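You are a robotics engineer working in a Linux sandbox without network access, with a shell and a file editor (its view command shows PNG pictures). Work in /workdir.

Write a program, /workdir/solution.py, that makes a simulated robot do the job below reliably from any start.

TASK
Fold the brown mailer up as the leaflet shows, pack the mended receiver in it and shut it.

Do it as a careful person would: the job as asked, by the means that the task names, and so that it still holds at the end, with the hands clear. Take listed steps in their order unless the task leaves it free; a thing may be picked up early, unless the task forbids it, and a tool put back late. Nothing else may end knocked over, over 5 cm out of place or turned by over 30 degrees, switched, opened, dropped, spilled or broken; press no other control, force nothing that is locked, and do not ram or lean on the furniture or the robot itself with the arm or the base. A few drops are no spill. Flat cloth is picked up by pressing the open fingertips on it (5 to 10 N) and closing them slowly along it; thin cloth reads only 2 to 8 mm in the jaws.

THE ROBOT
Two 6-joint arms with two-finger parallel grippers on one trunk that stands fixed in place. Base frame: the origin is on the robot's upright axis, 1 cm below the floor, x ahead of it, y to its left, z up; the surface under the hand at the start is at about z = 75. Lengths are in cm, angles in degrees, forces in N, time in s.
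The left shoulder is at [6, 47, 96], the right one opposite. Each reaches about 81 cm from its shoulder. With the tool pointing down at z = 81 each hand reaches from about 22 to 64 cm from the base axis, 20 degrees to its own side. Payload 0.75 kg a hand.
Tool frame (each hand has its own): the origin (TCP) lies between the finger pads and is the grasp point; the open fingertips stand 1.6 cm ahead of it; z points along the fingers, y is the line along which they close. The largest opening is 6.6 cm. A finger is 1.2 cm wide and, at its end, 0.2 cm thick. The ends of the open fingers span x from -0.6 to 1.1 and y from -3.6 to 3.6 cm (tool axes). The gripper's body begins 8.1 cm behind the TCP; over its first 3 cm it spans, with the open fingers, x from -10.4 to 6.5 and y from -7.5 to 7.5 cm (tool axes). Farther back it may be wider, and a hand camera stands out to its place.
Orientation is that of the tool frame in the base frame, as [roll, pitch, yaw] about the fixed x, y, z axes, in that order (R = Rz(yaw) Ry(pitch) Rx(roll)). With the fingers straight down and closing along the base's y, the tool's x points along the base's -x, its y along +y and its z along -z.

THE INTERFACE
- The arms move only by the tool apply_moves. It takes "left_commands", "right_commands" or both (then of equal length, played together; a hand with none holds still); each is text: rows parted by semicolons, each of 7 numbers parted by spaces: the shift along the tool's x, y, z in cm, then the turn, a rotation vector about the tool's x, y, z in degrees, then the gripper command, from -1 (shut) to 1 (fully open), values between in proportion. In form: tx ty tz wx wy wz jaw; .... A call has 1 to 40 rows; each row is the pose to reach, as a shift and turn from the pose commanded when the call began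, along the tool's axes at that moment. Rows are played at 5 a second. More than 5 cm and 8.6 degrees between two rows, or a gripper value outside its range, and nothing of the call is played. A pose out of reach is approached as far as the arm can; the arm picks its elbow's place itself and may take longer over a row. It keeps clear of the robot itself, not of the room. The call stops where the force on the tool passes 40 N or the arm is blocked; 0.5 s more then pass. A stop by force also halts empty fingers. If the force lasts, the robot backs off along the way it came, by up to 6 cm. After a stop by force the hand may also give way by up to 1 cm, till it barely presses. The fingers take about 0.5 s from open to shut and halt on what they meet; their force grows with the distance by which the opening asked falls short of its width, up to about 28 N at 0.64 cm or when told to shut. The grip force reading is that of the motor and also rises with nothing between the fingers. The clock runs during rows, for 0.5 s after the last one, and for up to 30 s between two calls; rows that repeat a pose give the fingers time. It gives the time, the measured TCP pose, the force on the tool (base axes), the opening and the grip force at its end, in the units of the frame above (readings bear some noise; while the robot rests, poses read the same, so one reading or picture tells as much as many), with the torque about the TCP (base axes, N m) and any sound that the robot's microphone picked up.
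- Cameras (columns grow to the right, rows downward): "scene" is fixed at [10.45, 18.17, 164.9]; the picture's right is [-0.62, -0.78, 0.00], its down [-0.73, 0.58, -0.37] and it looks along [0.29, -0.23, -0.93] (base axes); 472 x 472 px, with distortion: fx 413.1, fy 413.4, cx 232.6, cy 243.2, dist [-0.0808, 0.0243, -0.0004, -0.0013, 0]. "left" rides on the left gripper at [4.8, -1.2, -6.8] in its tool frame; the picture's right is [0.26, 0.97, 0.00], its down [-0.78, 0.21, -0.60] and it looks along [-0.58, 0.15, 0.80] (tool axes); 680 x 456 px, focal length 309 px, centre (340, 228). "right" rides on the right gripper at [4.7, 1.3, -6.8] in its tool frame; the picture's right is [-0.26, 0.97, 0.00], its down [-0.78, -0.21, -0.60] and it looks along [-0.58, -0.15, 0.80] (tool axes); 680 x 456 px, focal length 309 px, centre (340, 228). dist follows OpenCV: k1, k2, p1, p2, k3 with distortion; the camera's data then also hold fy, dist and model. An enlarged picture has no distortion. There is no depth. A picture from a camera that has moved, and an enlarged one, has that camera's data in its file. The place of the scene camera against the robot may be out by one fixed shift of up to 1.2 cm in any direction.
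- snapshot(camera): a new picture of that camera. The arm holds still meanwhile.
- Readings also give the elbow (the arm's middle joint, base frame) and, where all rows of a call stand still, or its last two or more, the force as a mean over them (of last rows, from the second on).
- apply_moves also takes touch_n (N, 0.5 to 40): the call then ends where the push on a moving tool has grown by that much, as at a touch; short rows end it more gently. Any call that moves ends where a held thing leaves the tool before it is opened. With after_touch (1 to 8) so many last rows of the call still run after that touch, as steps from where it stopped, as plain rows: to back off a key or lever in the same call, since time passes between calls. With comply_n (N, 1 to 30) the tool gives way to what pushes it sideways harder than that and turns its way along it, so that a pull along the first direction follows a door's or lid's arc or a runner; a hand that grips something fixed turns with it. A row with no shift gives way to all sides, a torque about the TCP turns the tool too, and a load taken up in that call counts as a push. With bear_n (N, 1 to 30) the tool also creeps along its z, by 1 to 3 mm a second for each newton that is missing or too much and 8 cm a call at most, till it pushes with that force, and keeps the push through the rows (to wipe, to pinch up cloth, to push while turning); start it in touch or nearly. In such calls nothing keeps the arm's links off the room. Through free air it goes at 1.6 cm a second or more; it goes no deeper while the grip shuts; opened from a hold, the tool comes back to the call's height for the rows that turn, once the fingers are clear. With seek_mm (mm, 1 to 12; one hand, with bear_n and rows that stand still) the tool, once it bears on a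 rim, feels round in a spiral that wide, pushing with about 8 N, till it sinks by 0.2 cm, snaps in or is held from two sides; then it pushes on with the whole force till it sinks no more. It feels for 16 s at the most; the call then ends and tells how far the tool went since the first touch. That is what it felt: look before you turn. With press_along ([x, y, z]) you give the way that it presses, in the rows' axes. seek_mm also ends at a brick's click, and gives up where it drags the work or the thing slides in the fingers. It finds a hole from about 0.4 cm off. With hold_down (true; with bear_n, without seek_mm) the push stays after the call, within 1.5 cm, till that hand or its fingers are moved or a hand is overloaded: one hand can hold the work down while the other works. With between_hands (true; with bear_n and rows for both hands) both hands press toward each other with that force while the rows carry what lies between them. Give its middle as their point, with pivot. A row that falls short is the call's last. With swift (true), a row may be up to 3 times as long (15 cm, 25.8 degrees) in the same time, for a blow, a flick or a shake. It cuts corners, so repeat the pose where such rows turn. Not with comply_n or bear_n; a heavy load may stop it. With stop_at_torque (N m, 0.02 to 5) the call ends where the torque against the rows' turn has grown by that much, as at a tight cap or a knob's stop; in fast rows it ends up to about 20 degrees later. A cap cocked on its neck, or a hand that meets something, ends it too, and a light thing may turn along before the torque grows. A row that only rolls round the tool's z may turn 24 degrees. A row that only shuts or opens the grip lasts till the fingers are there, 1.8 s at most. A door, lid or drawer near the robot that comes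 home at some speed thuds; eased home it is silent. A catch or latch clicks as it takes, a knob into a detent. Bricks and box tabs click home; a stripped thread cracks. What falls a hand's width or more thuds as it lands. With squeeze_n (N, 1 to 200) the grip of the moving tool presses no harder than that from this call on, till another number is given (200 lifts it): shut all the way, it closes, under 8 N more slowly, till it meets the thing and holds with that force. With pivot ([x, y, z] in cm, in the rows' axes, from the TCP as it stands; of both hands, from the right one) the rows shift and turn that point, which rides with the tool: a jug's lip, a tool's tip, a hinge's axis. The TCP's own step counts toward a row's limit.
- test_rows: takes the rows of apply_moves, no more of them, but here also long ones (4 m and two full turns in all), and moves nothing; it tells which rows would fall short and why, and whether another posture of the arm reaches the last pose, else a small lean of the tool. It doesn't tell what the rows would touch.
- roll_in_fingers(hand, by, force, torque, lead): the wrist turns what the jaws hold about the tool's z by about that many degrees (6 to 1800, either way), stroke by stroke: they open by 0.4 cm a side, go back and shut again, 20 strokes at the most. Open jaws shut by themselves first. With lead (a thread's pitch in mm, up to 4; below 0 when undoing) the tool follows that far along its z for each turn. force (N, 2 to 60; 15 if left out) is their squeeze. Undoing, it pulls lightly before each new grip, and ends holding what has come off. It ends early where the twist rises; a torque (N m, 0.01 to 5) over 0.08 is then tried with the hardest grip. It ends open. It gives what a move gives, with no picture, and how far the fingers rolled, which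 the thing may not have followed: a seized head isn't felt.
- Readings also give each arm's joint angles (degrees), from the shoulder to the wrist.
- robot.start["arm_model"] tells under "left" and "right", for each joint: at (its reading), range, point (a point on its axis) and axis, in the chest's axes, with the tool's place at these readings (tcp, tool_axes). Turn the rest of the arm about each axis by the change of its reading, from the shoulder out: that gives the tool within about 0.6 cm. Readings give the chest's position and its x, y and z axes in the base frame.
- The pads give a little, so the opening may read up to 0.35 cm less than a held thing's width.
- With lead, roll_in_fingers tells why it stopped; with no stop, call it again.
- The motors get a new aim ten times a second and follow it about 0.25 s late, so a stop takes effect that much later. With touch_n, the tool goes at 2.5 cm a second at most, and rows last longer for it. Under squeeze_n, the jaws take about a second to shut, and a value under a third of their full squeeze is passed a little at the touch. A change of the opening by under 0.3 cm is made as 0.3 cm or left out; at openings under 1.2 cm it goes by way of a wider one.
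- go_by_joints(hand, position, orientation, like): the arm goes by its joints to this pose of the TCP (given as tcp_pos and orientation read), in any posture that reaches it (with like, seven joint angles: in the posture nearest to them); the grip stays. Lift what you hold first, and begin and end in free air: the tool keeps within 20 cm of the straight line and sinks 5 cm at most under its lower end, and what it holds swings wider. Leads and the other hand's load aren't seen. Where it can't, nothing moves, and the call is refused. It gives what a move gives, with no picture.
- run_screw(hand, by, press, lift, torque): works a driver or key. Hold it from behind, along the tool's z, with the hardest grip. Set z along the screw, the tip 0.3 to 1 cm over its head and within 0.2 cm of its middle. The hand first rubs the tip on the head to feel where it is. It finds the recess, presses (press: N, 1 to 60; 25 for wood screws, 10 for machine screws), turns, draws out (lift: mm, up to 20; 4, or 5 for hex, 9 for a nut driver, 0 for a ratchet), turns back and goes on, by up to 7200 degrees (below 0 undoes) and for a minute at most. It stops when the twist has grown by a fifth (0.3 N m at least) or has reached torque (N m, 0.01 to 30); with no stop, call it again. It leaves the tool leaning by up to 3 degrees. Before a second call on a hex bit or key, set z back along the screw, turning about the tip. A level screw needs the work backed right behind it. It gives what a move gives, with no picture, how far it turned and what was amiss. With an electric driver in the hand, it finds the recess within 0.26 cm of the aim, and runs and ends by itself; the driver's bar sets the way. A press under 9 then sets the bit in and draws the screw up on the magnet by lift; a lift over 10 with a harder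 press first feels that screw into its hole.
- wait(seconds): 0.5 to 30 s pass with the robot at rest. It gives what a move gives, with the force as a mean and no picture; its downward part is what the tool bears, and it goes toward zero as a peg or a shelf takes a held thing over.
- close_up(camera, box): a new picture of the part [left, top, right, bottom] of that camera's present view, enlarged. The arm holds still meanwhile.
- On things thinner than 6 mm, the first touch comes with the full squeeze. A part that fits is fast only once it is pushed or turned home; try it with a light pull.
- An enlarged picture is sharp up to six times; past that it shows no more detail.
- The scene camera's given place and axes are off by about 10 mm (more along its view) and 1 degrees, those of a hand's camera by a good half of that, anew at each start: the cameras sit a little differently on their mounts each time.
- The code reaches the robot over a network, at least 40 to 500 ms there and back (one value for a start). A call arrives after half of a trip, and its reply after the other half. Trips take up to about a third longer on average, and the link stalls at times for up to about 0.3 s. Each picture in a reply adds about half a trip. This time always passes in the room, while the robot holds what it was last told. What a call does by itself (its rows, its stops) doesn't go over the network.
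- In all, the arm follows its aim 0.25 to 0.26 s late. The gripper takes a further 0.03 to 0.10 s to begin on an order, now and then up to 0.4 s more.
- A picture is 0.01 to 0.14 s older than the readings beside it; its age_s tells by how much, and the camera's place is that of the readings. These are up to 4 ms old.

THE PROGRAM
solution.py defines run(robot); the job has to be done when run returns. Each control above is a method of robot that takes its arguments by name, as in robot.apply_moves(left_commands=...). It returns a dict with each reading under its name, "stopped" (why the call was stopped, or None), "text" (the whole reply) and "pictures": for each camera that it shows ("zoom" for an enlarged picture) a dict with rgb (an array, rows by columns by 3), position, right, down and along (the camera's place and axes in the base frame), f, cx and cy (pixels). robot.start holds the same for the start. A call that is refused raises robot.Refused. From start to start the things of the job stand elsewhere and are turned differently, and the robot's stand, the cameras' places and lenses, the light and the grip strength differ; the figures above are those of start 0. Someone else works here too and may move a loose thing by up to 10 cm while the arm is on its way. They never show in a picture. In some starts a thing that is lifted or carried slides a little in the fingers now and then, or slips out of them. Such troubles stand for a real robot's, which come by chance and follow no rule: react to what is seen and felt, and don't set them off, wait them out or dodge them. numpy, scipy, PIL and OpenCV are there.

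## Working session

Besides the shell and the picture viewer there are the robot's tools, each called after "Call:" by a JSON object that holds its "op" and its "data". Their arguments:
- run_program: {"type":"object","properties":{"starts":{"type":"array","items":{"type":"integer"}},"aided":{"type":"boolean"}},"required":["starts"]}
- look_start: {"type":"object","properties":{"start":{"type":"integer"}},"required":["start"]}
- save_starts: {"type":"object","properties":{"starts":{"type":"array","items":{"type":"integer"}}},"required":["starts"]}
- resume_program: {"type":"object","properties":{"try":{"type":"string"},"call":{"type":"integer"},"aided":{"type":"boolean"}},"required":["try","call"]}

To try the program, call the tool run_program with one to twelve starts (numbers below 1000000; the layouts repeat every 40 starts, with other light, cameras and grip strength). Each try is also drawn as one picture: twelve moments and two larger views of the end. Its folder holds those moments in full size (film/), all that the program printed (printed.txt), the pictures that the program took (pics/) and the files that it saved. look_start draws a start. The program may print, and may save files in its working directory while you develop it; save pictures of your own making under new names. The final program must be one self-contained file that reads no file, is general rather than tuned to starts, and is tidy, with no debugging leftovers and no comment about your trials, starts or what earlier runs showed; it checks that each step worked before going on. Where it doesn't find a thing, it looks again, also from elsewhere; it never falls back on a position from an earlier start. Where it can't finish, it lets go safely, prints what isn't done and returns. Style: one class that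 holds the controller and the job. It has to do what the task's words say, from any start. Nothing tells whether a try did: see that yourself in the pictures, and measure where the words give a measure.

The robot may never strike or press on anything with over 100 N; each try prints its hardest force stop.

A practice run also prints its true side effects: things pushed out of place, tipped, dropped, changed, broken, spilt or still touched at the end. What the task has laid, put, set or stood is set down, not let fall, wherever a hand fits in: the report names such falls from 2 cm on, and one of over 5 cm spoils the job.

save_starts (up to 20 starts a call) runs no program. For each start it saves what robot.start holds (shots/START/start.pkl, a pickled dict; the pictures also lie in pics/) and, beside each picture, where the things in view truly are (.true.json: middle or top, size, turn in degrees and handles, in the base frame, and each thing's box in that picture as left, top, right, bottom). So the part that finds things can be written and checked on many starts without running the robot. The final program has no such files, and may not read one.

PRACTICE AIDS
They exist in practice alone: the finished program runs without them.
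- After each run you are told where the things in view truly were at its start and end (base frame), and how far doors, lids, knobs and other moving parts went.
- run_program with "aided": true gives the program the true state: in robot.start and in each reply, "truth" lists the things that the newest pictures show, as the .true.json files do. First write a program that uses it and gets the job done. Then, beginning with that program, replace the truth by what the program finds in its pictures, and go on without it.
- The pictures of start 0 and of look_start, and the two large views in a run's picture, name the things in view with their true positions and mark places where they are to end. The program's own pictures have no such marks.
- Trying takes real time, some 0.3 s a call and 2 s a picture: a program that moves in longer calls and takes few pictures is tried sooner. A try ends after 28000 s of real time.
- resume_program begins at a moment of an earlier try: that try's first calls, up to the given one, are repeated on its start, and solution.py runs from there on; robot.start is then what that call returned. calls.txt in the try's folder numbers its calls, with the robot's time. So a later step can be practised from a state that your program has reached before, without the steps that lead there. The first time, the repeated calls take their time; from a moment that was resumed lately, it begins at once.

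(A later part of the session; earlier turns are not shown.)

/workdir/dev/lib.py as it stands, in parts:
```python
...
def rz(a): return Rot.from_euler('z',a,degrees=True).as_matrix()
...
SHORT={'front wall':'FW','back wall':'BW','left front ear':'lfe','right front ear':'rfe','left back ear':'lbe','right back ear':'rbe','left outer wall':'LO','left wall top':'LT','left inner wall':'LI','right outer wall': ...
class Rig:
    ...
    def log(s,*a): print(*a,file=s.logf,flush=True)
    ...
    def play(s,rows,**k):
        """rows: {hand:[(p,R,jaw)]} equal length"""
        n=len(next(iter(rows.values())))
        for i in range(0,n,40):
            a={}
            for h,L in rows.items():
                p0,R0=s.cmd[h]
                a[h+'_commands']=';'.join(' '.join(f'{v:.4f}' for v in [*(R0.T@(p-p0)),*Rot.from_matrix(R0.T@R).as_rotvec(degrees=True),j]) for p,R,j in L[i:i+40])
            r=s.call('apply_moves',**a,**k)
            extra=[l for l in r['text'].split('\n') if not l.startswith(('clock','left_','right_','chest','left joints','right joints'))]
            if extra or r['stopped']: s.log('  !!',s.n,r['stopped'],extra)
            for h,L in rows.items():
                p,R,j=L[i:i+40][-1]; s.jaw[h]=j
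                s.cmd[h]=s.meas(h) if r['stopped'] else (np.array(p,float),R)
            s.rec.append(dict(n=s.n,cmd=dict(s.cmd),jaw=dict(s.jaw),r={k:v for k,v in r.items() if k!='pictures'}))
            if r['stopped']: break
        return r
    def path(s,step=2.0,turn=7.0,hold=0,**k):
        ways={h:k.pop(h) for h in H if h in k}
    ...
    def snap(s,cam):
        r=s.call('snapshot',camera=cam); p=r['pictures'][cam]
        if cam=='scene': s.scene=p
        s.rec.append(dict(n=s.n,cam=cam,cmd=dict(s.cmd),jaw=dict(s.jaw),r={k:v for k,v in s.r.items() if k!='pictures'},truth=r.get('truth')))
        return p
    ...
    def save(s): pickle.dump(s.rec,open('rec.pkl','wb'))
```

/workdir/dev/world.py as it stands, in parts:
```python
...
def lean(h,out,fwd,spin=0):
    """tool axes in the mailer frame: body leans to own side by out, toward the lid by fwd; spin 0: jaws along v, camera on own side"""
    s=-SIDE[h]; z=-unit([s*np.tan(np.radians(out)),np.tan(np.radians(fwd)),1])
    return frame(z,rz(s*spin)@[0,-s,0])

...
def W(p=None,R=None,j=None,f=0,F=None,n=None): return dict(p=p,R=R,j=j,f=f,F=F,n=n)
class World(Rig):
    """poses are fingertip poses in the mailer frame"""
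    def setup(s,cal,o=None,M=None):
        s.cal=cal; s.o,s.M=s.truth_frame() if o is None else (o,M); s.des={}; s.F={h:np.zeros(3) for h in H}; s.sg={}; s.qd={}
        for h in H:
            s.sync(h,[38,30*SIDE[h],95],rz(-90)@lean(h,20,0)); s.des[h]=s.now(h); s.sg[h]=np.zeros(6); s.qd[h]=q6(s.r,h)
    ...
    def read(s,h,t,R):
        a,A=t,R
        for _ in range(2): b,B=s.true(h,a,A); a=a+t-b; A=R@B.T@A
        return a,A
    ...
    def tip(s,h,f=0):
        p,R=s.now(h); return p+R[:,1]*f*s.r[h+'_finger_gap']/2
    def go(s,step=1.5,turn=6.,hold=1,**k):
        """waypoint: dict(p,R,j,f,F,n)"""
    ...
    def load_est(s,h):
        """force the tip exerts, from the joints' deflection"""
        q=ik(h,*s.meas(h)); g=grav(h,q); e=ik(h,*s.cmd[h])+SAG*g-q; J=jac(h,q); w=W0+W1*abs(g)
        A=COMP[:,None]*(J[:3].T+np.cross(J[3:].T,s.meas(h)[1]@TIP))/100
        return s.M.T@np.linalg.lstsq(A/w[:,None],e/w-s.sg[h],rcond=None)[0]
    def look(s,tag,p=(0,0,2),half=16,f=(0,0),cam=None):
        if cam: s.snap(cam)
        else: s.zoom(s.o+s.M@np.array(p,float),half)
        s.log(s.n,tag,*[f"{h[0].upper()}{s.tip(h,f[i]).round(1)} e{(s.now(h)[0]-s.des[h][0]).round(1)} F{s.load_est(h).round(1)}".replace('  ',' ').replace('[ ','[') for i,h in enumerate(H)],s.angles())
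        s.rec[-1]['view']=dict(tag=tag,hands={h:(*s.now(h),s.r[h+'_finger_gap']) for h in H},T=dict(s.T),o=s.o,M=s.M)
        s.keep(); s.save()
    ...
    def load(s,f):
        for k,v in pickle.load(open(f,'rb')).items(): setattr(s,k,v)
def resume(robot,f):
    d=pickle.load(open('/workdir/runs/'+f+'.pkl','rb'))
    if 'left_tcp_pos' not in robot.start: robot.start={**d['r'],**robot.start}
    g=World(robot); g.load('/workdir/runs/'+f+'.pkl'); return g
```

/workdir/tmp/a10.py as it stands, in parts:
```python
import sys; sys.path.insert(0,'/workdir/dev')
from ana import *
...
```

```bash
cd /workdir; tail -4 runs/011_start21/log.txt | cut -c1-250; python3 - <<'E'
import pickle,numpy as np
np.set_printoptions(precision=2,suppress=True)
d=pickle.load(open('/workdir/runs/011_start21/state30.pkl','rb')); print(d['des'],d['F'],d['jaw'])
E
cat > dev/prim.py <<'E'
from world import *
Z=np.array([0,0,1.]); U=np.array([1.,0,0]); V=np.array([0,1.,0])
A=lambda *a:np.array(a,float)
def radial(d,a): return np.cos(np.radians(a))*d+np.sin(np.radians(a))*Z
def ang(g,k): return g.T['brown mailer '+{b:a for a,b in SHORT.items()}[k]]['now']
def begin(robot):
    g=World(robot); g.setup(pickle.load(open('/workdir/dev/cal21.pkl','rb')),np.array([37.2,6.4,74.12]),rz(-94.8)); return g
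def hold(g,h,u,v,R,F=14,j=1):
    g.go(**{h:[W(A(u,v,7),R,j,F=0),W(A(u,v,1))]},step=3); g.go(**{h:[W(A(u,v,.4)),W(F=-F*Z)]},step=.3)
def free(g,h,z=8):
    p=g.des[h][0]; g.go(**{h:[W(F=0),W(A(p[0],p[1],z))]},step=2)
E
cat > solution.py <<'E'
import sys; sys.path.insert(0,'/workdir/dev')
from prim import *
def run(robot):
    g=begin(robot)
    hold(g,'left',2,6.5,lean('left',40,0))
    B=lean('right',0,-12); f=1; d=-V; c=A(3,-5.15,.05); L=5.3
    def arc(a,r,F=0,R=B): return W(c+r*radial(d,a),R,1,f,-F*radial(d,a))
    def rep(t): g.log(t,g.tip('right',f),g.load_est('right'),ang(g,'FW'),g.r['clock'])
    g.go(right=[W(c+6.3*d+6*Z,B,1,f),W(c+6.3*d+1*Z,B,1,f)],step=3); g.look('pre',f=(0,f))
    g.go(right=[arc(0,6.0),arc(0,L),arc(0,L,5)],step=.3); rep('push')
    for a,F in ((5,5),(10,5),(20,4),(30,4),(40,3),(50,2)):
        g.go(right=arc(a,L,F),step=.15,hold=0); rep(a)
    g.look('50',f=(0,f))
    g.go(right=[arc(60,4.8),arc(70,4.3)],step=.4); rep(70)
    g.look('70',f=(0,f))
    B=lean('right',20,-20)
    for a in (90,120,150,165):
        g.go(right=[arc(b,4.3,0,B) for b in range(75,a+1,15)],step=.7); rep(a)
        g.look('held',f=(0,f))
        if a==165:
            g.go(right=[arc(173,4.3,0,B),W(F=-8*Z)],step=.7); rep('pressed'); g.look('held',f=(0,f))
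        g.go(right=[arc(b,4.3,0,B) for b in range(a,29,-15)],step=1.5); rep('  released')
    g.look('end',f=(0,f))
E
```

```text
0.76 [12.23  7.3   0.82] 9.6
0.88 [12.23  7.36  0.91] 10.6
1.0 [12.15  7.32  1.13] 13.6
30 end L[-2.1 5.3 0.5] e[-0.1 0.3 -0.1] F[0.4  0. -11.8] R[12.2 7.3 1.1] e[-0.4 -0.  0.2] F[-2. -1.7 6.3] rbe=14 | [37.4, 6.5, 74.3] -94.0 t0
{'left': (array([-2.  ,  5.  ,  0.55]), array([[-0.87,  0.  ,  0.5 ],
       [ 0.  ,  1.  , -0.  ],
       [-0.5 ,  0.  , -0.87]])), 'right': (array([9.45, 7.3 , 2.13]), array([[ 0.  , -0.94, -0.34],
       [-1.  , -0.  , -0.  ],
       [-0.  ,  0.34, -0.94]]))} {'left': array([  0.,   0., -14.]), 'right': array([-5.,  0.,  0.])} {'left': 1.0, 'right': 1.0}
```

Call:
{"op": "run_program", "data": {"starts": [21], "aided": true}}

```text
start 21: the program ran to its end; ended at 55 s after 31 calls; force stops 0; side effects: post box is still touched; post box back is still touched; picture: runs/013_start21/film.png
truly, at the start (base frame, cm): brown mailer middle [37.2, 6.4, 74.3], turned -95.0 degrees; mended receiver middle [53.9, -18.9, 75.3], turned -1.0 degrees; brown mailer inside top [37.6, 6.4, 74.4], turned -95.0 degrees; brown mailer left front ear middle [30.4, 17.2, 74.3], turned to -0.0 degrees (shut 90.0, open 0.0); brown mailer left outer wall middle [38.1, 17.4, 74.3], turned to -0.0 degrees (shut 90.0, open 0.0); brown mailer front wall middle [29.4, 7.1, 74.3], turned to 0.0 degrees (shut 90.0, open 0.0); brown mailer left wall top middle [38.4, 20.3, 74.3], turned to -0.0 degrees (shut 90.0, open 0.0); brown mailer left inner wall middle [38.6, 23.2, 74.3], turned to -0.0 degrees (shut 90.0, open 0.0); brown mailer left back ear middle [45.7, 15.9, 74.3], turned to 0.0 degrees (shut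 90.0, open 0.0); brown mailer back wall middle [45.0, 5.7, 74.3], turned to -0.0 degrees (shut 90.0, open 0.0); brown mailer right front ear middle [28.7, -3.1, 74.3], turned to -0.0 degrees (shut 90.0, open 0.0); brown mailer right outer wall middle [36.3, -4.6, 74.3], turned to -0.0 degrees (shut 90.0, open 0.0); brown mailer right inner wall middle [35.8, -10.4, 74.3], turned to -0.0 degrees (shut 90.0, open 0.0); brown mailer right wall top middle [36.0, -7.5, 74.3], turned to -0.0 degrees (shut 90.0, open 0.0); brown mailer left lid wing middle [53.4, 14.2, 74.3], turned to 0.0 degrees (shut 90.0, open 0.0); brown mailer right back ear middle [44.0, -4.4, 74.3], turned to 0.0 degrees (shut 90.0, open 0.0)
truly, at the end (base frame, cm): brown mailer middle [37.3, 6.3, 74.3], turned -95.0 degrees; mended receiver middle [53.9, -18.9, 75.3], turned -1.0 degrees; brown mailer inside top [37.7, 6.2, 74.4], turned -95.0 degrees; brown mailer back wall middle [45.1, 5.6, 74.3], turned to -0.0 degrees (shut 90.0, open 0.0); brown mailer front wall middle [29.6, 6.9, 74.3], turned to 0.0 degrees (shut 90.0, open 0.0); brown mailer right front ear middle [28.8, -3.3, 74.3], turned to 0.0 degrees (shut 90.0, open 0.0); brown mailer right back ear middle [44.1, -4.6, 74.3], turned to 0.0 degrees (shut 90.0, open 0.0); brown mailer lid middle [52.7, 5.0, 74.3], turned to 0.0 degrees (shut 90.0, open 0.0); brown mailer right outer wall middle [36.4, -4.7, 74.3], turned to 0.0 degrees (shut 90.0, open 0.0); brown mailer left back ear middle [45.8, 15.8, 74.3], turned to 0.0 degrees (shut 90.0, open 0.0); brown mailer right lid wing middle [52.0, -4.1, 74.3], turned to 0.0 degrees (shut 90.0, open 0.0); brown mailer right wall top middle [36.2, -7.7, 74.3], turned to -0.0 degrees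 (shut 90.0, open 0.0); brown mailer left lid wing middle [53.5, 14.1, 74.3], turned to 0.0 degrees (shut 90.0, open 0.0); brown mailer left outer wall middle [38.2, 17.2, 74.3], turned to 0.0 degrees (shut 90.0, open 0.0); brown mailer left front ear middle [30.5, 17.1, 74.3], turned to 0.0 degrees (shut 90.0, open 0.0); brown mailer right inner wall middle [35.9, -10.6, 74.3], turned to -0.0 degrees (shut 90.0, open 0.0)
truly, parts that move: brown mailer left front ear turns from 90 (shut) to 0 (open) degrees: -0 at the start, -0 to -0 on the way, 0 at the end; brown mailer left outer wall turns from 90 (shut) to 0 (open) degrees: -0 at the start, -0 to -0 on the way, 0 at the end; brown mailer front wall turns from 90 (shut) to 0 (open) degrees: 0 at the start, 0 to 0 on the way, 0 at the end; brown mailer left wall top turns from 90 (shut) to 0 (open) degrees: -0 at the start, -0 to -0 on the way, -0 at the end; brown mailer left inner wall turns from 90 (shut) to 0 (open) degrees: -0 at the start, -0 to -0 on the way, -0 at the end; brown mailer left back ear turns from 90 (shut) to 0 (open) degrees: 0 at the start, 0 to 0 on the way, 0 at the end; brown mailer back wall turns from 90 (shut) to 0 (open) degrees: -0 at the start, -0 to -0 on the way, -0 at the end; brown mailer right front ear turns from 90 (shut) to 0 (open) degrees: -0 at the start, -0 to -0 on the way, 0 at the end
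```

```bash
cd /workdir; ./show
```

```text
runs/013_start21
6 pre L[2.4 6.4 0.5] e[0.4 -0.1 0.1] F[-1.3 -0.7 -16.8] R[3.5 -11.7  0.5] e[0.4 -0.2 -0.6] F[1.4 -0.5 7.6]  | [37.3, 6.3, 74.3] -95.0 t0
push [  3.12 -10.37   0.04] [ 1.39  4.14 10.64] -0.0 17.0
5 [ 3.77 -6.67  0.93] [ 0.5  -0.67  4.18] 0.0 18.4
10 [ 3.9  -6.69  1.04] [ 0.8  -0.83  5.02] 0.0 19.8
20 [ 3.78 -7.29  1.83] [-1.02  0.13 -1.53] 0.0 21.8
30 [ 3.66 -7.28  2.75] [-0.12  0.03 -3.07] 0.0 23.8
40 [ 3.55 -7.35  3.42] [ 0.88 -0.83  2.16] 0.0 26.1
50 [ 3.4  -7.49  4.15] [ 0.94 -0.82  5.41] 0.0 28.1
14 50 L[2.4 6.5 0.5] e[0.4 -0.  0.1] F[-1.3 -0.7 -16.5] R[3.4 -7.5 4.2] e[0.5 1.1 0. ] F[0.9 -0.8 5.4]  | [37.3, 6.3, 74.3] -95.0 t0
70 [ 2.97 -6.74  4.12] [-0.22  0.27  0.28] 0.0 30.2
16 70 L[2.4 6.5 0.5] e[0.4 -0.  0.1] F[-1.3 -0.7 -16.5] R[3. -6.7 4.1] e[-0. -0.1 0. ] F[-0.2 0.3 0.3]  | [37.3, 6.3, 74.3] -95.0 t0
90 [ 3.06 -5.06  4.17] [-2.9   1.37 -6.39] 0.0 32.3
18 held L[2.4 6.5 0.5] e[0.4 -0.  0.1] F[-1.3 -0.7 -16.5] R[3.1 -5.1 4.2] e[0.1 0.1 -0.2] F[-2.9 1.4 -6.4]  | [37.3, 6.3, 74.3] -95.0 t0
  released [ 2.93 -8.75  2.19] [-1.44  0.5  -2.25] 0.0 34.2
120 [ 2.83 -3.17  3.8 ] [-0.29  0.48 -1.25] 0.0 37.2
21 held L[2.4 6.5 0.5] e[0.4 -0.  0.1] F[-1.3 -0.7 -16.5] R[2.8 -3.2 3.8] e[-0.2 -0.2 0. ] F[-0.3 0.5 -1.3]  | [37.3, 6.3, 74.3] -95.0 t0
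  released [ 3.14 -8.91  1.94] [ 0.31 -0.12 -5.21] 0.0 39.5
150 [ 2.99 -1.42  2.27] [-0.18  0.09  1.48] 0.0 43.3
24 held L[2.4 6.5 0.5] e[0.4 -0.  0.1] F[-1.3 -0.7 -16.5] R[3. -1.4 2.3] e[-0.  0.  0.1] F[-0.2 0.1 1.5]  | [37.3, 6.3, 74.3] -95.0 t0
  released [ 3.06 -9.05  2.09] [ 1.59 -0.47 -2.59] 0.0 46.0
165 [ 2.89 -0.91  1.44] [ 0.17 -0.14 -2.21] 0.0 50.2
27 held L[2.4 6.5 0.5] e[0.4 -0.  0.1] F[-1.3 -0.7 -16.5] R[2.9 -0.9 1.4] e[-0.1 0.1 0.3] F[0.2 -0.1 -2.2]  | [37.3, 6.3, 74.3] -95.0 t0
pressed [ 3.03 -0.93  0.44] [-0.06  0.12 -6.75] 0.0 52.0
29 held L[2.4 6.5 0.5] e[0.4 -0.  0.1] F[-1.3 -0.7 -16.5] R[3. -0.9 0.4] e[0. -0.1 -0.2] F[-0.1 0.1 -6.7]  | [37.3, 6.3, 74.3] -95.0 t0
  released [ 3.09 -8.89  2.26] [ 1.38 -0.64  2.75] 0.0 55.2
31 end L[2.4 6.5 0.5] e[0.4 -0.  0.1] F[-1.  -0.4 -14.4] R[3.1 -8.9 2.3] e[0.1 -0.  0.1] F[1.4 -0.6 2.8]  | [37.3, 6.3, 74.3] -95.0 t0
```

```bash
cd /workdir; cat > solution.py <<'E'
import sys; sys.path.insert(0,'/workdir/dev')
from prim import *
def run(robot):
    g=resume(robot,'013_start21/state6')
    f=1; d=-V; c=A(3,-5.05,.05); L=5.3
    def rep(t): g.log(t,g.tip('right',f),g.load_est('right').round(0),ang(g,'FW'))
    g.snap('right')
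    for le,F,Fz in ((12,5,0),(20,5,5),(20,8,5),(28,5,5)):
        B=lean('right',0,-le)
        g.go(right=[W(c+6.3*d+1.5*Z,B,1,f,0),W(c+5.8*d+.1*Z,B,1,f),W(c+5.3*d,B,1,f),W(F=-F*d-Fz*Z)],step=.3); rep(f'push {le} {F} {Fz}')
        g.snap('right')
        g.go(right=W(F=-F*d)); rep(' unload')
        for z in np.arange(.08,.9,.08):
            g.go(right=W(c+5.3*d+z*Z,B,1,f),hold=0); rep(f'  {z:.2f}')
            if g.tip('right',f)[1]>-9.5: break
        g.go(right=W(c+5.8*d+1.5*Z,B,1,f,0))
        if ang(g,'FW')>3: break
    g.look('end',f=(0,f))
E
```

```text
(no output)
```

Call:
{"op": "resume_program", "data": {"try": "013_start21", "call": 6, "aided": true}}

```text
start 21: the program ran to its end; ended at 59 s after 45 calls; force stops 0; side effects: post box is still touched; post box back is still touched; picture: runs/014_start21/film.png
truly, at the start (base frame, cm): brown mailer middle [37.2, 6.4, 74.3], turned -95.0 degrees; mended receiver middle [53.9, -18.9, 75.3], turned -1.0 degrees; brown mailer inside top [37.6, 6.4, 74.4], turned -95.0 degrees; brown mailer left front ear middle [30.4, 17.2, 74.3], turned to -0.0 degrees (shut 90.0, open 0.0); brown mailer left outer wall middle [38.1, 17.4, 74.3], turned to -0.0 degrees (shut 90.0, open 0.0); brown mailer front wall middle [29.4, 7.1, 74.3], turned to 0.0 degrees (shut 90.0, open 0.0); brown mailer left wall top middle [38.4, 20.3, 74.3], turned to -0.0 degrees (shut 90.0, open 0.0); brown mailer left inner wall middle [38.6, 23.2, 74.3], turned to -0.0 degrees (shut 90.0, open 0.0); brown mailer left back ear middle [45.7, 15.9, 74.3], turned to 0.0 degrees (shut 90.0, open 0.0); brown mailer back wall middle [45.0, 5.7, 74.3], turned to -0.0 degrees (shut 90.0, open 0.0); brown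 mailer right front ear middle [28.7, -3.1, 74.3], turned to -0.0 degrees (shut 90.0, open 0.0); brown mailer right outer wall middle [36.3, -4.6, 74.3], turned to -0.0 degrees (shut 90.0, open 0.0); brown mailer right inner wall middle [35.8, -10.4, 74.3], turned to -0.0 degrees (shut 90.0, open 0.0); brown mailer right wall top middle [36.0, -7.5, 74.3], turned to -0.0 degrees (shut 90.0, open 0.0); brown mailer left lid wing middle [53.4, 14.2, 74.3], turned to 0.0 degrees (shut 90.0, open 0.0); brown mailer right back ear middle [44.0, -4.4, 74.3], turned to 0.0 degrees (shut 90.0, open 0.0)
truly, at the end (base frame, cm): brown mailer middle [38.0, 6.2, 74.3], turned -93.0 degrees; mended receiver middle [53.9, -18.9, 75.3], turned -1.0 degrees; brown mailer inside top [38.4, 6.2, 74.4], turned -93.0 degrees; brown mailer back wall middle [45.8, 5.8, 74.3], turned to -0.0 degrees (shut 90.0, open 0.0); brown mailer front wall middle [30.3, 6.7, 74.3], turned to 0.7 degrees (shut 90.0, open 0.0); brown mailer right front ear middle [29.8, -3.6, 74.3], turned to 0.0 degrees (shut 90.0, open 0.0); brown mailer right back ear middle [45.1, -4.4, 74.3], turned to 0.1 degrees (shut 90.0, open 0.0); brown mailer lid middle [53.5, 5.4, 74.3], turned to 0.1 degrees (shut 90.0, open 0.0); brown mailer left back ear middle [46.2, 16.0, 74.3], turned to 0.1 degrees (shut 90.0, open 0.0); brown mailer right outer wall middle [37.4, -4.8, 74.3], turned to 0.0 degrees (shut 90.0, open 0.0); brown mailer right lid wing middle [53.0, -3.7, 74.3], turned to 0.0 degrees (shut 90.0, open 0.0); brown mailer left front ear middle [30.9, 16.9, 74.3], turned to 0.0 degrees (shut 90.0, open 0.0); brown mailer left outer wall middle [38.6, 17.2, 74.3], turned to 0.0 degrees (shut 90.0, open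 0.0); brown mailer left lid wing middle [54.0, 14.5, 74.3], turned to 0.0 degrees (shut 90.0, open 0.0); brown mailer right wall top middle [37.3, -7.7, 74.3], turned to -0.0 degrees (shut 90.0, open 0.0); brown mailer left wall top middle [38.8, 20.2, 74.3], turned to 0.0 degrees (shut 90.0, open 0.0)
truly, parts that move: brown mailer left front ear turns from 90 (shut) to 0 (open) degrees: -0 at the start, -0 to -0 on the way, 0 at the end; brown mailer left outer wall turns from 90 (shut) to 0 (open) degrees: -0 at the start, -0 to -0 on the way, 0 at the end; brown mailer front wall turns from 90 (shut) to 0 (open) degrees: 0 at the start, 0 to 9.2 on the way, 0.7 at the end; brown mailer left wall top turns from 90 (shut) to 0 (open) degrees: -0 at the start, -0 to -0 on the way, 0 at the end; brown mailer left inner wall turns from 90 (shut) to 0 (open) degrees: -0 at the start, -0 to -0 on the way, -0 at the end; brown mailer left back ear turns from 90 (shut) to 0 (open) degrees: 0 at the start, 0 to 0.1 on the way, 0.1 at the end; brown mailer back wall turns from 90 (shut) to 0 (open) degrees: -0 at the start, -0 to 0.4 on the way, -0 at the end; brown mailer right front ear turns from 90 (shut) to 0 (open) degrees: -0 at the start, -0 to -0 on the way, 0 at the end
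```

```bash
cd /workdir; ./show 3 520
```

```text
runs/014_start21
push 12 5 0 [  2.89 -10.36   0.14] [-0.  5.  2.] 0.2
 unload [  2.89 -10.36   0.14] [-0.  5.  2.] 0.2
  0.08 [ 4.05 -6.05  0.31] [-0. -1.  3.] -0.0
push 20 5 5 [  2.84 -10.34  -0.06] [ 1.  4. -1.] 0.0
 unload [  2.83 -10.33  -0.07] [1. 5. 7.] 0.0
  0.08 [  2.92 -10.27   0.01] [-0.  5.  7.] 0.6
  0.16 [  2.92 -10.24   0.18] [-0.  5.  6.] 2.5
  0.24 [  2.92 -10.25   0.19] [1. 4. 7.] 2.6
  0.32 [  2.86 -10.26   0.26] [0. 5. 6.] 3.7
  0.40 [  2.9  -10.24   0.36] [0. 5. 6.] 4.5
  0.48 [  2.86 -10.2    0.59] [0. 5. 7.] 6.8
  0.56 [  2.86 -10.2    0.59] [0. 4. 7.] 6.8
  0.64 [  2.87 -10.19   0.69] [1. 4. 5.] 7.4
  0.72 [  2.85 -10.2    0.73] [1. 4. 5.] 7.9
  0.80 [  2.86 -10.19   0.74] [1. 4. 5.] 7.9
  0.88 [  2.88 -10.16   0.81] [1. 4. 5.] 8.3
push 20 8 5 [ 2.91 -9.97 -0.04] [1. 7. 6.] 0.0
 unload [ 3.01 -9.6   0.  ] [0. 7. 8.] 0.6
  0.08 [ 3.06 -9.6   0.14] [-1.  7.  8.] 2.0
  0.16 [ 3.01 -9.56  0.32] [-1.  7.  7.] 4.1
  0.24 [ 3.02 -9.55  0.37] [-1.  7.  7.] 4.6
  0.32 [ 3.01 -9.55  0.37] [-0.  7.  8.] 4.7
  0.40 [ 3.02 -9.56  0.42] [-0.  7.  8.] 5.1
  0.48 [ 3.   -9.51  0.63] [-0.  7.  7.] 7.5
  0.56 [ 3.   -9.52  0.72] [0. 7. 7.] 8.4
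  0.64 [ 3.   -9.5   0.82] [0. 7. 9.] 9.2
push 28 5 5 [ 3.07 -9.76 -0.06] [ 1.  4. -4.] -0.0
 unload [ 3.07 -9.75 -0.05] [1. 4. 1.] -0.0
  0.08 [ 3.11 -9.55  0.06] [0. 4. 1.] 1.0
  0.16 [ 3.13 -9.55  0.23] [-1.  4.  2.] 2.6
  0.24 [ 3.11 -9.53  0.35] [-1.  4.  2.] 3.8
  0.32 [ 3.1  -9.53  0.35] [-0.  4.  2.] 3.8
  0.40 [ 3.11 -9.54  0.48] [0. 4. 2.] 5.3
  0.48 [ 4.28 -6.59  0.66] [-1. -0.  4.] 0.7
51 end L[2.1 7. 0.5] e[0.1 0.5 0.1] F[-2.1 -2.3 -16. ] R[3.1 -11.1  1.6] e[0.1 -0.2 0.1] F[0. 0.3 1.2] FW=1 | [38.0, 6.2, 74.3] -93.0 t0
```

```bash
cd /workdir; cat > solution.py <<'E'
import sys; sys.path.insert(0,'/workdir/dev')
from prim import *
def run(robot):
    g=resume(robot,'013_start21/state6')
    f=1; d=-V; L=5.3
    g.snap('right'); g.go(left=W(F=-20*Z)); edge=-10.35
    for le in (10,16,22,30):
      for F in (2,3.5,5):
        out=[]
        for k,st in enumerate((.1,.1,.3,.3)):
            c=A(2.2+.5*k,edge+5.3,.05)
            B=lean('right',0,-le)
            g.go(right=[W(c+5.8*d+1*Z,B,1,f,0),W(c+5.6*d,B,1,f),W(F=-2*Z),W(c+5.3*d,B,1,f,-F*d-2*Z)],step=.5); t0=g.tip('right',f)
            g.go(right=W(c+5.3*d+.7*Z,B,1,f,-F*d),step=st); t1=g.tip('right',f); a=ang(g,'FW')
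            if a>2: edge=t1[1]-.05
            out.append(f'{t0[1]:.2f},{t0[2]:.2f}>{t1[1]:.2f},{t1[2]:.2f} lift {5.3*np.radians(a):.2f}')
            g.go(right=W(c+5.8*d+1*Z,B,1,f,0))
        g.log(le,F,' | '.join(out),ang(g,'FW'))
    g.look('end',f=(0,f))
E
```

```text
(no output)
```

Call:
{"op": "resume_program", "data": {"try": "013_start21", "call": 6, "aided": true}}

```text
start 21: the program ran to its end; ended at 261 s after 148 calls; force stops 0; side effects: post box is still touched; post box back is still touched; picture: runs/015_start21/film.png
truly, at the start (base frame, cm): brown mailer middle [37.2, 6.4, 74.3], turned -95.0 degrees; mended receiver middle [53.9, -18.9, 75.3], turned -1.0 degrees; brown mailer inside top [37.6, 6.4, 74.4], turned -95.0 degrees; brown mailer left front ear middle [30.4, 17.2, 74.3], turned to -0.0 degrees (shut 90.0, open 0.0); brown mailer left outer wall middle [38.1, 17.4, 74.3], turned to -0.0 degrees (shut 90.0, open 0.0); brown mailer front wall middle [29.4, 7.1, 74.3], turned to 0.0 degrees (shut 90.0, open 0.0); brown mailer left wall top middle [38.4, 20.3, 74.3], turned to -0.0 degrees (shut 90.0, open 0.0); brown mailer left inner wall middle [38.6, 23.2, 74.3], turned to -0.0 degrees (shut 90.0, open 0.0); brown mailer left back ear middle [45.7, 15.9, 74.3], turned to 0.0 degrees (shut 90.0, open 0.0); brown mailer back wall middle [45.0, 5.7, 74.3], turned to -0.0 degrees (shut 90.0, open 0.0); brown mailer right front ear middle [28.7, -3.1, 74.3], turned to -0.0 degrees (shut 90.0, open 0.0); brown mailer right outer wall middle [36.3, -4.6, 74.3], turned to -0.0 degrees (shut 90.0, open 0.0); brown mailer right inner wall middle [35.8, -10.4, 74.3], turned to -0.0 degrees (shut 90.0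, open 0.0); brown mailer right wall top middle [36.0, -7.5, 74.3], turned to -0.0 degrees (shut 90.0, open 0.0); brown mailer left lid wing middle [53.4, 14.2, 74.3], turned to 0.0 degrees (shut 90.0, open 0.0); brown mailer right back ear middle [44.0, -4.4, 74.3], turned to 0.0 degrees (shut 90.0, open 0.0)
truly, at the end (base frame, cm): brown mailer middle [37.5, 6.1, 74.3], turned -94.0 degrees; mended receiver middle [53.9, -18.9, 75.3], turned -1.0 degrees; brown mailer inside top [37.8, 6.1, 74.4], turned -94.0 degrees; brown mailer back wall middle [45.2, 5.6, 74.3], turned to -0.0 degrees (shut 90.0, open 0.0); brown mailer right back ear middle [44.4, -4.6, 74.3], turned to 0.1 degrees (shut 90.0, open 0.0); brown mailer lid middle [52.9, 5.0, 74.3], turned to 0.0 degrees (shut 90.0, open 0.0); brown mailer left back ear middle [45.8, 15.8, 74.3], turned to 0.1 degrees (shut 90.0, open 0.0); brown mailer right outer wall middle [36.7, -4.8, 74.3], turned to 0.0 degrees (shut 90.0, open 0.0); brown mailer right lid wing middle [52.3, -4.1, 74.3], turned to 0.1 degrees (shut 90.0, open 0.0); brown mailer left lid wing middle [53.6, 14.1, 74.3], turned to 0.0 degrees (shut 90.0, open 0.0); brown mailer left outer wall middle [38.2, 17.1, 74.3], turned to 0.0 degrees (shut 90.0, open 0.0); brown mailer right wall top middle [36.5, -7.8, 74.3], turned to -0.0 degrees (shut 90.0, open 0.0); brown mailer front wall middle [29.7, 6.7, 74.3], turned to 0.9 degrees (shut 90.0, open 0.0); brown mailer tuck flap middle [60.1, 4.5, 74.3], turned to -0.0 degrees (shut 90.0, open 0.0); brown mailer left wall top middle [38.5, 20.1, 74.3], turned to -0.0 degrees (shut 90.0, open 0.0); brown mailer right front ear middle [29.1, -3.5, 74.3], turned to 0.0 degrees (shut 90.0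, open 0.0)
truly, parts that move: brown mailer left front ear turns from 90 (shut) to 0 (open) degrees: -0 at the start, -0 to -0 on the way, 0 at the end; brown mailer left outer wall turns from 90 (shut) to 0 (open) degrees: -0 at the start, -0 to -0 on the way, 0 at the end; brown mailer front wall turns from 90 (shut) to 0 (open) degrees: 0 at the start, 0 to 8.6 on the way, 0.9 at the end; brown mailer left wall top turns from 90 (shut) to 0 (open) degrees: -0 at the start, -0 to -0 on the way, -0 at the end; brown mailer left inner wall turns from 90 (shut) to 0 (open) degrees: -0 at the start, -0 to -0 on the way, -0 at the end; brown mailer left back ear turns from 90 (shut) to 0 (open) degrees: 0 at the start, 0 to 0.1 on the way, 0.1 at the end; brown mailer back wall turns from 90 (shut) to 0 (open) degrees: -0 at the start, -0 to -0 on the way, -0 at the end; brown mailer right front ear turns from 90 (shut) to 0 (open) degrees: -0 at the start, -0 to -0 on the way, 0 at the end
```

```bash
cd /workdir; ./show 3 520
```

```text
runs/015_start21
10 2 -10.41,-0.07>-8.60,1.06 lift 0.11 | -10.40,-0.12>-8.62,1.12 lift 0.06 | -10.38,-0.09>-8.74,0.97 lift 0.07 | -10.37,-0.10>-8.72,1.08 lift 0.05 0.5
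10 3.5 -10.38,-0.13>-10.36,0.49 lift 0.67 | -10.34,-0.12>-10.34,0.56 lift 0.73 | -10.35,-0.05>-10.33,0.63 lift 0.72 | -10.32,-0.12>-10.30,0.55 lift 0.67 0.3
10 5 -7.91,0.16>-6.67,1.22 lift -0.00 | -10.31,0.02>-6.60,1.07 lift 0.08 | -10.32,-0.10>-10.28,0.64 lift 0.73 | -10.28,-0.01>-6.23,1.30 lift 0.02 0.2
16 2 -10.10,0.16>-8.50,1.01 lift -0.00 | -10.31,-0.07>-8.69,1.14 lift 0.10 | -10.29,-0.09>-8.72,1.02 lift 0.10 | -10.31,-0.09>-8.84,0.88 lift 0.08 0.9
16 3.5 -10.31,-0.10>-10.26,0.46 lift 0.64 | -10.27,-0.08>-7.48,1.29 lift 0.04 | -10.26,-0.01>-7.48,0.99 lift 0.04 | -10.25,-0.05>-7.52,1.02 lift 0.05 0.5
16 5 -10.27,-0.09>-10.25,0.57 lift 0.68 | -10.23,-0.01>-10.21,0.47 lift 0.53 | -10.22,-0.08>-10.19,0.65 lift 0.76 | -10.19,-0.03>-10.17,0.63 lift 0.65 0.2
22 2 -10.22,-0.02>-8.56,0.93 lift 0.11 | -10.22,-0.09>-8.43,1.29 lift 0.06 | -10.22,-0.02>-8.62,0.87 lift 0.06 | -10.21,-0.05>-8.67,0.98 lift 0.09 1.0
22 3.5 -10.22,-0.07>-10.18,0.55 lift 0.60 | -9.93,0.23>-7.47,0.89 lift -0.00 | -10.17,-0.06>-7.41,0.85 lift 0.06 | -10.19,-0.05>-10.18,0.55 lift 0.66 0.3
22 5 -10.19,0.01>-6.50,0.96 lift 0.03 | -10.20,-0.08>-10.13,0.69 lift 0.80 | -10.17,0.04>-6.39,0.90 lift 0.05 | -10.17,-0.07>-6.31,1.30 lift 0.03 0.3
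  !! 123 None ["right hand out of reach, approached as far as the arm can: row 2 (row 2: the arm would meet the robot's body; short by 0.4 cm and 0.0 degrees)"]
  !! 126 None ["right hand out of reach, approached as far as the arm can: row 2 (row 2: the arm would meet the robot's body; short by 1.8 cm and 1.0 degrees)"]
30 2 -10.18,-0.03>-8.56,1.04 lift 0.09 | -10.22,-0.02>-8.60,0.99 lift 0.08 | -10.33,0.69>-10.32,2.14 lift 0.08 | -11.04,2.47>-12.37,4.55 lift 0.08 0.9
  !! 129 None ["right hand out of reach, approached as far as the arm can: row 2 (row 2: the arm would meet the robot's body; short by 0.6 cm and 0.0 degrees)"]
  !! 132 None ["right hand out of reach, approached as far as the arm can: row 2 (row 2: the arm would meet the robot's body; short by 1.7 cm and 1.0 degrees)"]
  !! 135 None ["right hand out of reach, approached as far as the arm can: row 2 (row 2: the arm would meet the robot's body; short by 1.4 cm and 1.0 degrees)"]
  !! 138 None ["right hand out of reach, approached as far as the arm can: row 6 (row 6: the arm would meet the robot's body; short by 1.3 cm and 1.0 degrees)"]
30 3.5 -14.29,4.89>-14.33,5.85 lift 0.08 | -16.00,6.44>-17.50,8.36 lift 0.08 | -19.17,8.66>-20.10,10.15 lift 0.08 | -23.06,9.38>-22.85,10.02 lift 0.08 0.9
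30 5 -21.93,9.24>-21.88,10.40 lift 0.08 | -22.85,9.01>-21.77,10.24 lift 0.08 | -22.20,9.00>-22.01,10.08 lift 0.08 | -22.09,9.08>-21.99,10.35 lift 0.08 0.9
154 end L[2.4 6.7 0.5] e[0.4 0.2 0.1] F[-4.1 -3.5 -24.2] R[2.3 -26.1 10.5] e[-1.8 -15.4  9.5] F[-29.6 25.4 -29. ] FW=1 | [37.5, 6.1, 74.3] -94.0 t0
```

```bash
cd /workdir; python3 - <<'E'
s=open('dev/lib.py').read()
s=s.replace("            if r['stopped']: break\n","            if r['stopped']: break\n            if any('out of reach' in l for l in extra): s.save(); raise RuntimeError('short')\n")
open('dev/lib.py','w').write(s)
E
cat > solution.py <<'E'
import sys; sys.path.insert(0,'/workdir/dev')
from prim import *
def run(robot):
    g=resume(robot,'013_start21/state6')
    f=1; d=-V; L=5.3
    g.snap('right'); g.go(left=W(F=-24*Z)); edge=-10.35
    for F in (7,9,12):
      for le in (10,16,22):
        out=[]
        for k,st in enumerate((.1,.1,.3,.3)):
            c=A(2.2+.5*k,edge+5.3,.05)
            B=lean('right',0,-le)
            g.go(right=[W(c+5.8*d+1*Z,B,1,f,0),W(c+5.7*d,B,1,f),W(F=-4*Z),W(c+5.3*d,B,1,f,-2*d-3*Z),W(F=-F*d-2*Z)],step=.5); t0=g.tip('right',f)
            g.go(right=W(c+5.3*d+.7*Z,B,1,f,-F*d),step=st); t1=g.tip('right',f); a=ang(g,'FW')
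            if a>2: edge=t1[1]-.05
            out.append(f'{t0[1]:.2f},{t0[2]:.2f}>{t1[1]:.2f},{t1[2]:.2f} lift {5.3*np.radians(a):.2f}')
            g.go(right=[W(F=0),W(c+5.8*d+1*Z,B,1,f,0)])
        g.log(le,F,' | '.join(out),ang(g,'FW'))
    g.look('end',f=(0,f))
E
```

```text
(no output)
```

Call:
{"op": "resume_program", "data": {"try": "013_start21", "call": 6, "aided": true}}

```text
start 21: the program crashed; ended at 173 s after 76 calls; force stops 0; side effects: post box is still touched; post box front is still touched; post box back is still touched; picture: runs/016_start21/film.png
truly, at the start (base frame, cm): brown mailer middle [37.2, 6.4, 74.3], turned -95.0 degrees; mended receiver middle [53.9, -18.9, 75.3], turned -1.0 degrees; brown mailer inside top [37.6, 6.4, 74.4], turned -95.0 degrees; brown mailer left front ear middle [30.4, 17.2, 74.3], turned to -0.0 degrees (shut 90.0, open 0.0); brown mailer left outer wall middle [38.1, 17.4, 74.3], turned to -0.0 degrees (shut 90.0, open 0.0); brown mailer front wall middle [29.4, 7.1, 74.3], turned to 0.0 degrees (shut 90.0, open 0.0); brown mailer left wall top middle [38.4, 20.3, 74.3], turned to -0.0 degrees (shut 90.0, open 0.0); brown mailer left inner wall middle [38.6, 23.2, 74.3], turned to -0.0 degrees (shut 90.0, open 0.0); brown mailer left back ear middle [45.7, 15.9, 74.3], turned to 0.0 degrees (shut 90.0, open 0.0); brown mailer back wall middle [45.0, 5.7, 74.3], turned to -0.0 degrees (shut 90.0, open 0.0); brown mailer right front ear middle [28.7, -3.1, 74.3], turned to -0.0 degrees (shut 90.0, open 0.0); brown mailer right outer wall middle [36.3, -4.6, 74.3], turned to -0.0 degrees (shut 90.0, open 0.0); brown mailer right inner wall middle [35.8, -10.4, 74.3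], turned to -0.0 degrees (shut 90.0, open 0.0); brown mailer right wall top middle [36.0, -7.5, 74.3], turned to -0.0 degrees (shut 90.0, open 0.0); brown mailer left lid wing middle [53.4, 14.2, 74.3], turned to 0.0 degrees (shut 90.0, open 0.0); brown mailer right back ear middle [44.0, -4.4, 74.3], turned to 0.0 degrees (shut 90.0, open 0.0)
truly, at the end (base frame, cm): brown mailer middle [38.7, 6.6, 74.3], turned -94.0 degrees; mended receiver middle [53.9, -18.9, 75.3], turned -1.0 degrees; brown mailer inside top [39.0, 6.6, 74.4], turned -94.0 degrees; brown mailer back wall middle [46.4, 6.1, 74.3], turned to -0.0 degrees (shut 90.0, open 0.0); brown mailer front wall middle [30.9, 7.2, 74.3], turned to -0.0 degrees (shut 90.0, open 0.0); brown mailer right front ear middle [30.3, -3.1, 74.3], turned to 0.0 degrees (shut 90.0, open 0.0); brown mailer right back ear middle [45.6, -4.1, 74.3], turned to 0.1 degrees (shut 90.0, open 0.0); brown mailer lid middle [54.1, 5.5, 74.3], turned to 0.1 degrees (shut 90.0, open 0.0); brown mailer left back ear middle [47.0, 16.3, 74.3], turned to 0.3 degrees (shut 90.0, open 0.0); brown mailer right outer wall middle [37.9, -4.4, 74.3], turned to 0.1 degrees (shut 90.0, open 0.0); brown mailer right lid wing middle [53.5, -3.6, 74.3], turned to 0.1 degrees (shut 90.0, open 0.0); brown mailer left front ear middle [31.7, 17.3, 74.3], turned to 0.0 degrees (shut 90.0, open 0.0); brown mailer left outer wall middle [39.4, 17.6, 74.3], turned to 0.1 degrees (shut 90.0, open 0.0); brown mailer left lid wing middle [54.8, 14.6, 74.3], turned to 0.1 degrees (shut 90.0, open 0.0); brown mailer right wall top middle [37.7, -7.3, 74.3], turned to 0.0 degrees (shut 90.0, open 0.0); brown mailer left wall top middle [39.6, 20.6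, 74.3], turned to -0.0 degrees (shut 90.0, open 0.0)
truly, parts that move: brown mailer left front ear turns from 90 (shut) to 0 (open) degrees: -0 at the start, -0 to -0 on the way, 0 at the end; brown mailer left outer wall turns from 90 (shut) to 0 (open) degrees: -0 at the start, -0 to 0.1 on the way, 0.1 at the end; brown mailer front wall turns from 90 (shut) to 0 (open) degrees: 0 at the start, 0 to 11.1 on the way, -0 at the end; brown mailer left wall top turns from 90 (shut) to 0 (open) degrees: -0 at the start, -0 to -0 on the way, -0 at the end; brown mailer left inner wall turns from 90 (shut) to 0 (open) degrees: -0 at the start, -0 to -0 on the way, -0 at the end; brown mailer left back ear turns from 90 (shut) to 0 (open) degrees: 0 at the start, 0 to 0.3 on the way, 0.3 at the end; brown mailer back wall turns from 90 (shut) to 0 (open) degrees: -0 at the start, -0 to -0 on the way, -0 at the end; brown mailer right front ear turns from 90 (shut) to 0 (open) degrees: -0 at the start, -0 to -0 on the way, 0 at the end
Traceback (most recent call last):
  File "solution.py", line 14, in run
    g.go(right=W(c+5.3*d+.7*Z,B,1,f,-F*d),step=st); t1=g.tip('right',f); a=ang(g,'FW')
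    ~~~~^^^^^^^^^^^^^^^^^^^^^^^^^^^^^^^^^^^^^^^^^^
  File "/workdir/dev/world.py", line 81, in go
    return s.play(out,**k)
           ~~~~~~^^^^^^^^^
  File "/workdir/dev/lib.py", line 44, in play
    r=s.call('apply_moves',**a,**k)
  File "/workdir/dev/lib.py", line 28, in call
    r=getattr(s.robot,name)(**k); s.n+=1; s.note(r)
Refused: row 1 steps farther than a row can; nothing moved
```

```bash
cd /workdir; ./show 3 520
```

```text
runs/016_start21
10 7 -10.36,-0.13>-10.20,0.38 lift 0.51 | -10.17,-0.10>-10.06,0.50 lift 0.66 | -10.04,-0.12>-10.05,0.39 lift 0.52 | -10.04,-0.09>-10.02,0.41 lift 0.60 -0.0
16 7 -10.03,-0.09>-10.03,0.62 lift 0.71 | -10.05,-0.09>-10.05,0.50 lift 0.59 | -10.02,-0.05>-9.99,0.55 lift 0.69 | -10.00,-0.08>-10.01,0.34 lift 0.44 0.9
22 7 -10.01,-0.06>-9.94,0.85 lift 0.88 | -9.98,-0.08>-9.95,0.75 lift 0.81 | -9.99,-0.06>-9.93,0.66 lift 0.74 | -9.85,-0.02>-9.79,0.82 lift 0.87 -0.0
10 9 -9.88,-0.10>-9.54,0.91 lift 1.03 | -9.59,-0.10>-9.40,0.73 lift 0.83 | -9.40,-0.08>-9.26,0.62 lift 0.70 | -9.21,-0.10>-9.17,0.44 lift 0.53 0.4
16 9 -9.19,-0.07>-9.19,0.49 lift 0.60 | -9.17,-0.09>-9.18,0.53 lift 0.64 | -9.03,-0.06>-9.03,0.48 lift 0.55 | -9.03,-0.07>-9.02,0.40 lift 0.50 0.6
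22 9 -9.05,-0.05>-9.04,0.49 lift 0.62 | -9.02,-0.06>-9.03,0.60 lift 0.67 | -8.99,-0.07>-8.98,0.60 lift 0.68 | -9.01,-0.04>-8.95,0.79 lift 0.84 -0.0
  !! 81 stopped in row 15 (right hand): the arm was blocked (hand on something outside); the commanded pose is now the measured one ['stops so far: 1', 'stopped in row 15 (right hand): the arm was blocked (hand on something outside); the commanded pose is now the measured one']
           ~~~~~~~~~~~~^^
Refused: row 1 steps farther than a row can; nothing moved
```

```bash
cd /workdir; cat > solution.py <<'E'
import sys; sys.path.insert(0,'/workdir/dev')
from prim import *
def run(robot):
    g=resume(robot,'013_start21/state6')
    g.snap('right'); free(g,'left',2)
    hold(g,'left',2.5,4,lean('left',40,0),22,-1)
    B=lean('right',0,-16); f=1; d=-V; c=A(3,-5.05,.05); L=5.3
    def arc(a,r,F=0,R=B,j=1): return W(c+r*radial(d,a),R,j,f,-F*radial(d,a))
    def rep(t): g.log(t,g.tip('right',f),g.load_est('right'),ang(g,'FW'),g.T['brown mailer']['tilt'],g.r['clock'])
    g.go(right=[W(c+5.9*d+1*Z,B,1,f,0),W(c+5.8*d,B,1,f),W(F=-4*Z),W(c+5.3*d,B,1,f,-2*d-3*Z)],step=.5)
    g.go(right=W(F=-7.5*d-2*Z),left=W(F=-22*Z+4*d)); rep('push')
    for a,F in ((5,7.5),(10,7.5),(20,7.5),(30,7.5),(40,7),(50,6)):
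        g.go(right=arc(a,L,F),step=.2,hold=0); rep(a)
    g.look('50',f=(0,f))
    g.go(right=[arc(50,5.3),arc(45,6.5)],left=W(F=-15*Z),step=.4); rep('rel')
    B=lean('right',20,-22)
    g.go(right=[arc(10,6.3,0,B,-1),arc(10,5,0,B,-1)]); rep('under')
    g.look('under',f=(0,f))
    for a in (60,90,120,150,165):
        g.go(right=[arc(b,4.6,0,B,-1) for b in range(30,a+1,15)],step=.7); rep(a)
        g.look('held',f=(0,f))
        if a==165:
            g.go(right=[arc(173,4.6,0,B,-1),W(F=-8*Z)],step=.7); rep('pressed'); g.look('held',f=(0,f))
        g.go(right=[arc(b,4.6,0,B,-1) for b in range(a,29,-15)],step=1.5); rep('  released')
    g.look('end',f=(0,f))
E
```

```text
(no output)
```

Call:
{"op": "resume_program", "data": {"try": "013_start21", "call": 6, "aided": true}}

```text
start 21: the program crashed; ended at 37 s after 16 calls; force stops 1, the hardest at 40 N; side effects: none; picture: runs/017_start21/film.png
truly, at the start (base frame, cm): brown mailer middle [37.2, 6.4, 74.3], turned -95.0 degrees; mended receiver middle [53.9, -18.9, 75.3], turned -1.0 degrees; brown mailer inside top [37.6, 6.4, 74.4], turned -95.0 degrees; brown mailer left front ear middle [30.4, 17.2, 74.3], turned to -0.0 degrees (shut 90.0, open 0.0); brown mailer left outer wall middle [38.1, 17.4, 74.3], turned to -0.0 degrees (shut 90.0, open 0.0); brown mailer front wall middle [29.4, 7.1, 74.3], turned to 0.0 degrees (shut 90.0, open 0.0); brown mailer left wall top middle [38.4, 20.3, 74.3], turned to -0.0 degrees (shut 90.0, open 0.0); brown mailer left inner wall middle [38.6, 23.2, 74.3], turned to -0.0 degrees (shut 90.0, open 0.0); brown mailer left back ear middle [45.7, 15.9, 74.3], turned to 0.0 degrees (shut 90.0, open 0.0); brown mailer back wall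 middle [45.0, 5.7, 74.3], turned to -0.0 degrees (shut 90.0, open 0.0); brown mailer right front ear middle [28.7, -3.1, 74.3], turned to -0.0 degrees (shut 90.0, open 0.0); brown mailer right outer wall middle [36.3, -4.6, 74.3], turned to -0.0 degrees (shut 90.0, open 0.0); brown mailer right inner wall middle [35.8, -10.4, 74.3], turned to -0.0 degrees (shut 90.0, open 0.0); brown mailer right wall top middle [36.0, -7.5, 74.3], turned to -0.0 degrees (shut 90.0, open 0.0); brown mailer left lid wing middle [53.4, 14.2, 74.3], turned to 0.0 degrees (shut 90.0, open 0.0); brown mailer right back ear middle [44.0, -4.4, 74.3], turned to 0.0 degrees (shut 90.0, open 0.0)
truly, at the end (base frame, cm): brown mailer middle [37.3, 6.1, 74.3], turned -95.0 degrees; mended receiver middle [53.9, -18.9, 75.3], turned -1.0 degrees; brown mailer inside top [37.7, 6.1, 74.4], turned -95.0 degrees; brown mailer back wall middle [45.1, 5.4, 74.3], turned to 0.0 degrees (shut 90.0, open 0.0); brown mailer front wall middle [29.6, 6.7, 74.3], turned to 1.6 degrees (shut 90.0, open 0.0); brown mailer right front ear middle [28.8, -3.5, 74.3], turned to -0.1 degrees (shut 90.0, open 0.0); brown mailer lid middle [52.7, 4.8, 74.3], turned to 0.2 degrees (shut 90.0, open 0.0); brown mailer right back ear middle [44.1, -4.7, 74.3], turned to 0.0 degrees (shut 90.0, open 0.0); brown mailer left back ear middle [45.8, 15.6, 74.3], turned to 0.0 degrees (shut 90.0, open 0.0); brown mailer right outer wall middle [36.4, -4.9, 74.3], turned to 0.3 degrees (shut 90.0, open 0.0); brown mailer left outer wall middle [38.3, 17.1, 74.3], turned to 0.3 degrees (shut 90.0, open 0.0); brown mailer right lid wing middle [52.0, -4.3, 74.3], turned to 0.0 degrees (shut 90.0, open 0.0); brown mailer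 left lid wing middle [53.6, 13.9, 74.3], turned to 0.0 degrees (shut 90.0, open 0.0); brown mailer left front ear middle [30.6, 16.9, 74.3], turned to -0.1 degrees (shut 90.0, open 0.0); brown mailer right wall top middle [36.2, -7.8, 74.3], turned to -0.0 degrees (shut 90.0, open 0.0); brown mailer left wall top middle [38.5, 20.0, 74.3], turned to -0.0 degrees (shut 90.0, open 0.0)
truly, parts that move: brown mailer left front ear turns from 90 (shut) to 0 (open) degrees: -0 at the start, -0.1 to -0 on the way, -0.1 at the end; brown mailer left outer wall turns from 90 (shut) to 0 (open) degrees: -0 at the start, -0 to 0.8 on the way, 0.3 at the end; brown mailer front wall turns from 90 (shut) to 0 (open) degrees: 0 at the start, 0 to 15.2 on the way, 1.6 at the end; brown mailer left wall top turns from 90 (shut) to 0 (open) degrees: -0 at the start, -0 to -0 on the way, -0 at the end; brown mailer left inner wall turns from 90 (shut) to 0 (open) degrees: -0 at the start, -0 to -0 on the way, -0 at the end; brown mailer left back ear turns from 90 (shut) to 0 (open) degrees: 0 at the start, 0 to 0 on the way, 0 at the end; brown mailer back wall turns from 90 (shut) to 0 (open) degrees: -0 at the start, -0 to 4.4 on the way, 0 at the end; brown mailer right front ear turns from 90 (shut) to 0 (open) degrees: -0 at the start, -0.1 to -0 on the way, -0.1 at the end
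Traceback (most recent call last):
  File "solution.py", line 17, in run
    g.go(right=[arc(10,6.3,0,B,-1),arc(10,5,0,B,-1)]); rep('under')
    ~~~~^^^^^^^^^^^^^^^^^^^^^^^^^^^^^^^^^^^^^^^^^^^^^
  File "/workdir/dev/world.py", line 81, in go
    return s.play(out,**k)
           ~~~~~~^^^^^^^^^
  File "/workdir/dev/lib.py", line 52, in play
    if any('out of reach' in l for l in extra): s.save(); raise RuntimeError('short')
                                                          ^^^^^^^^^^^^^^^^^^^^^^^^^^^
RuntimeError: short
```

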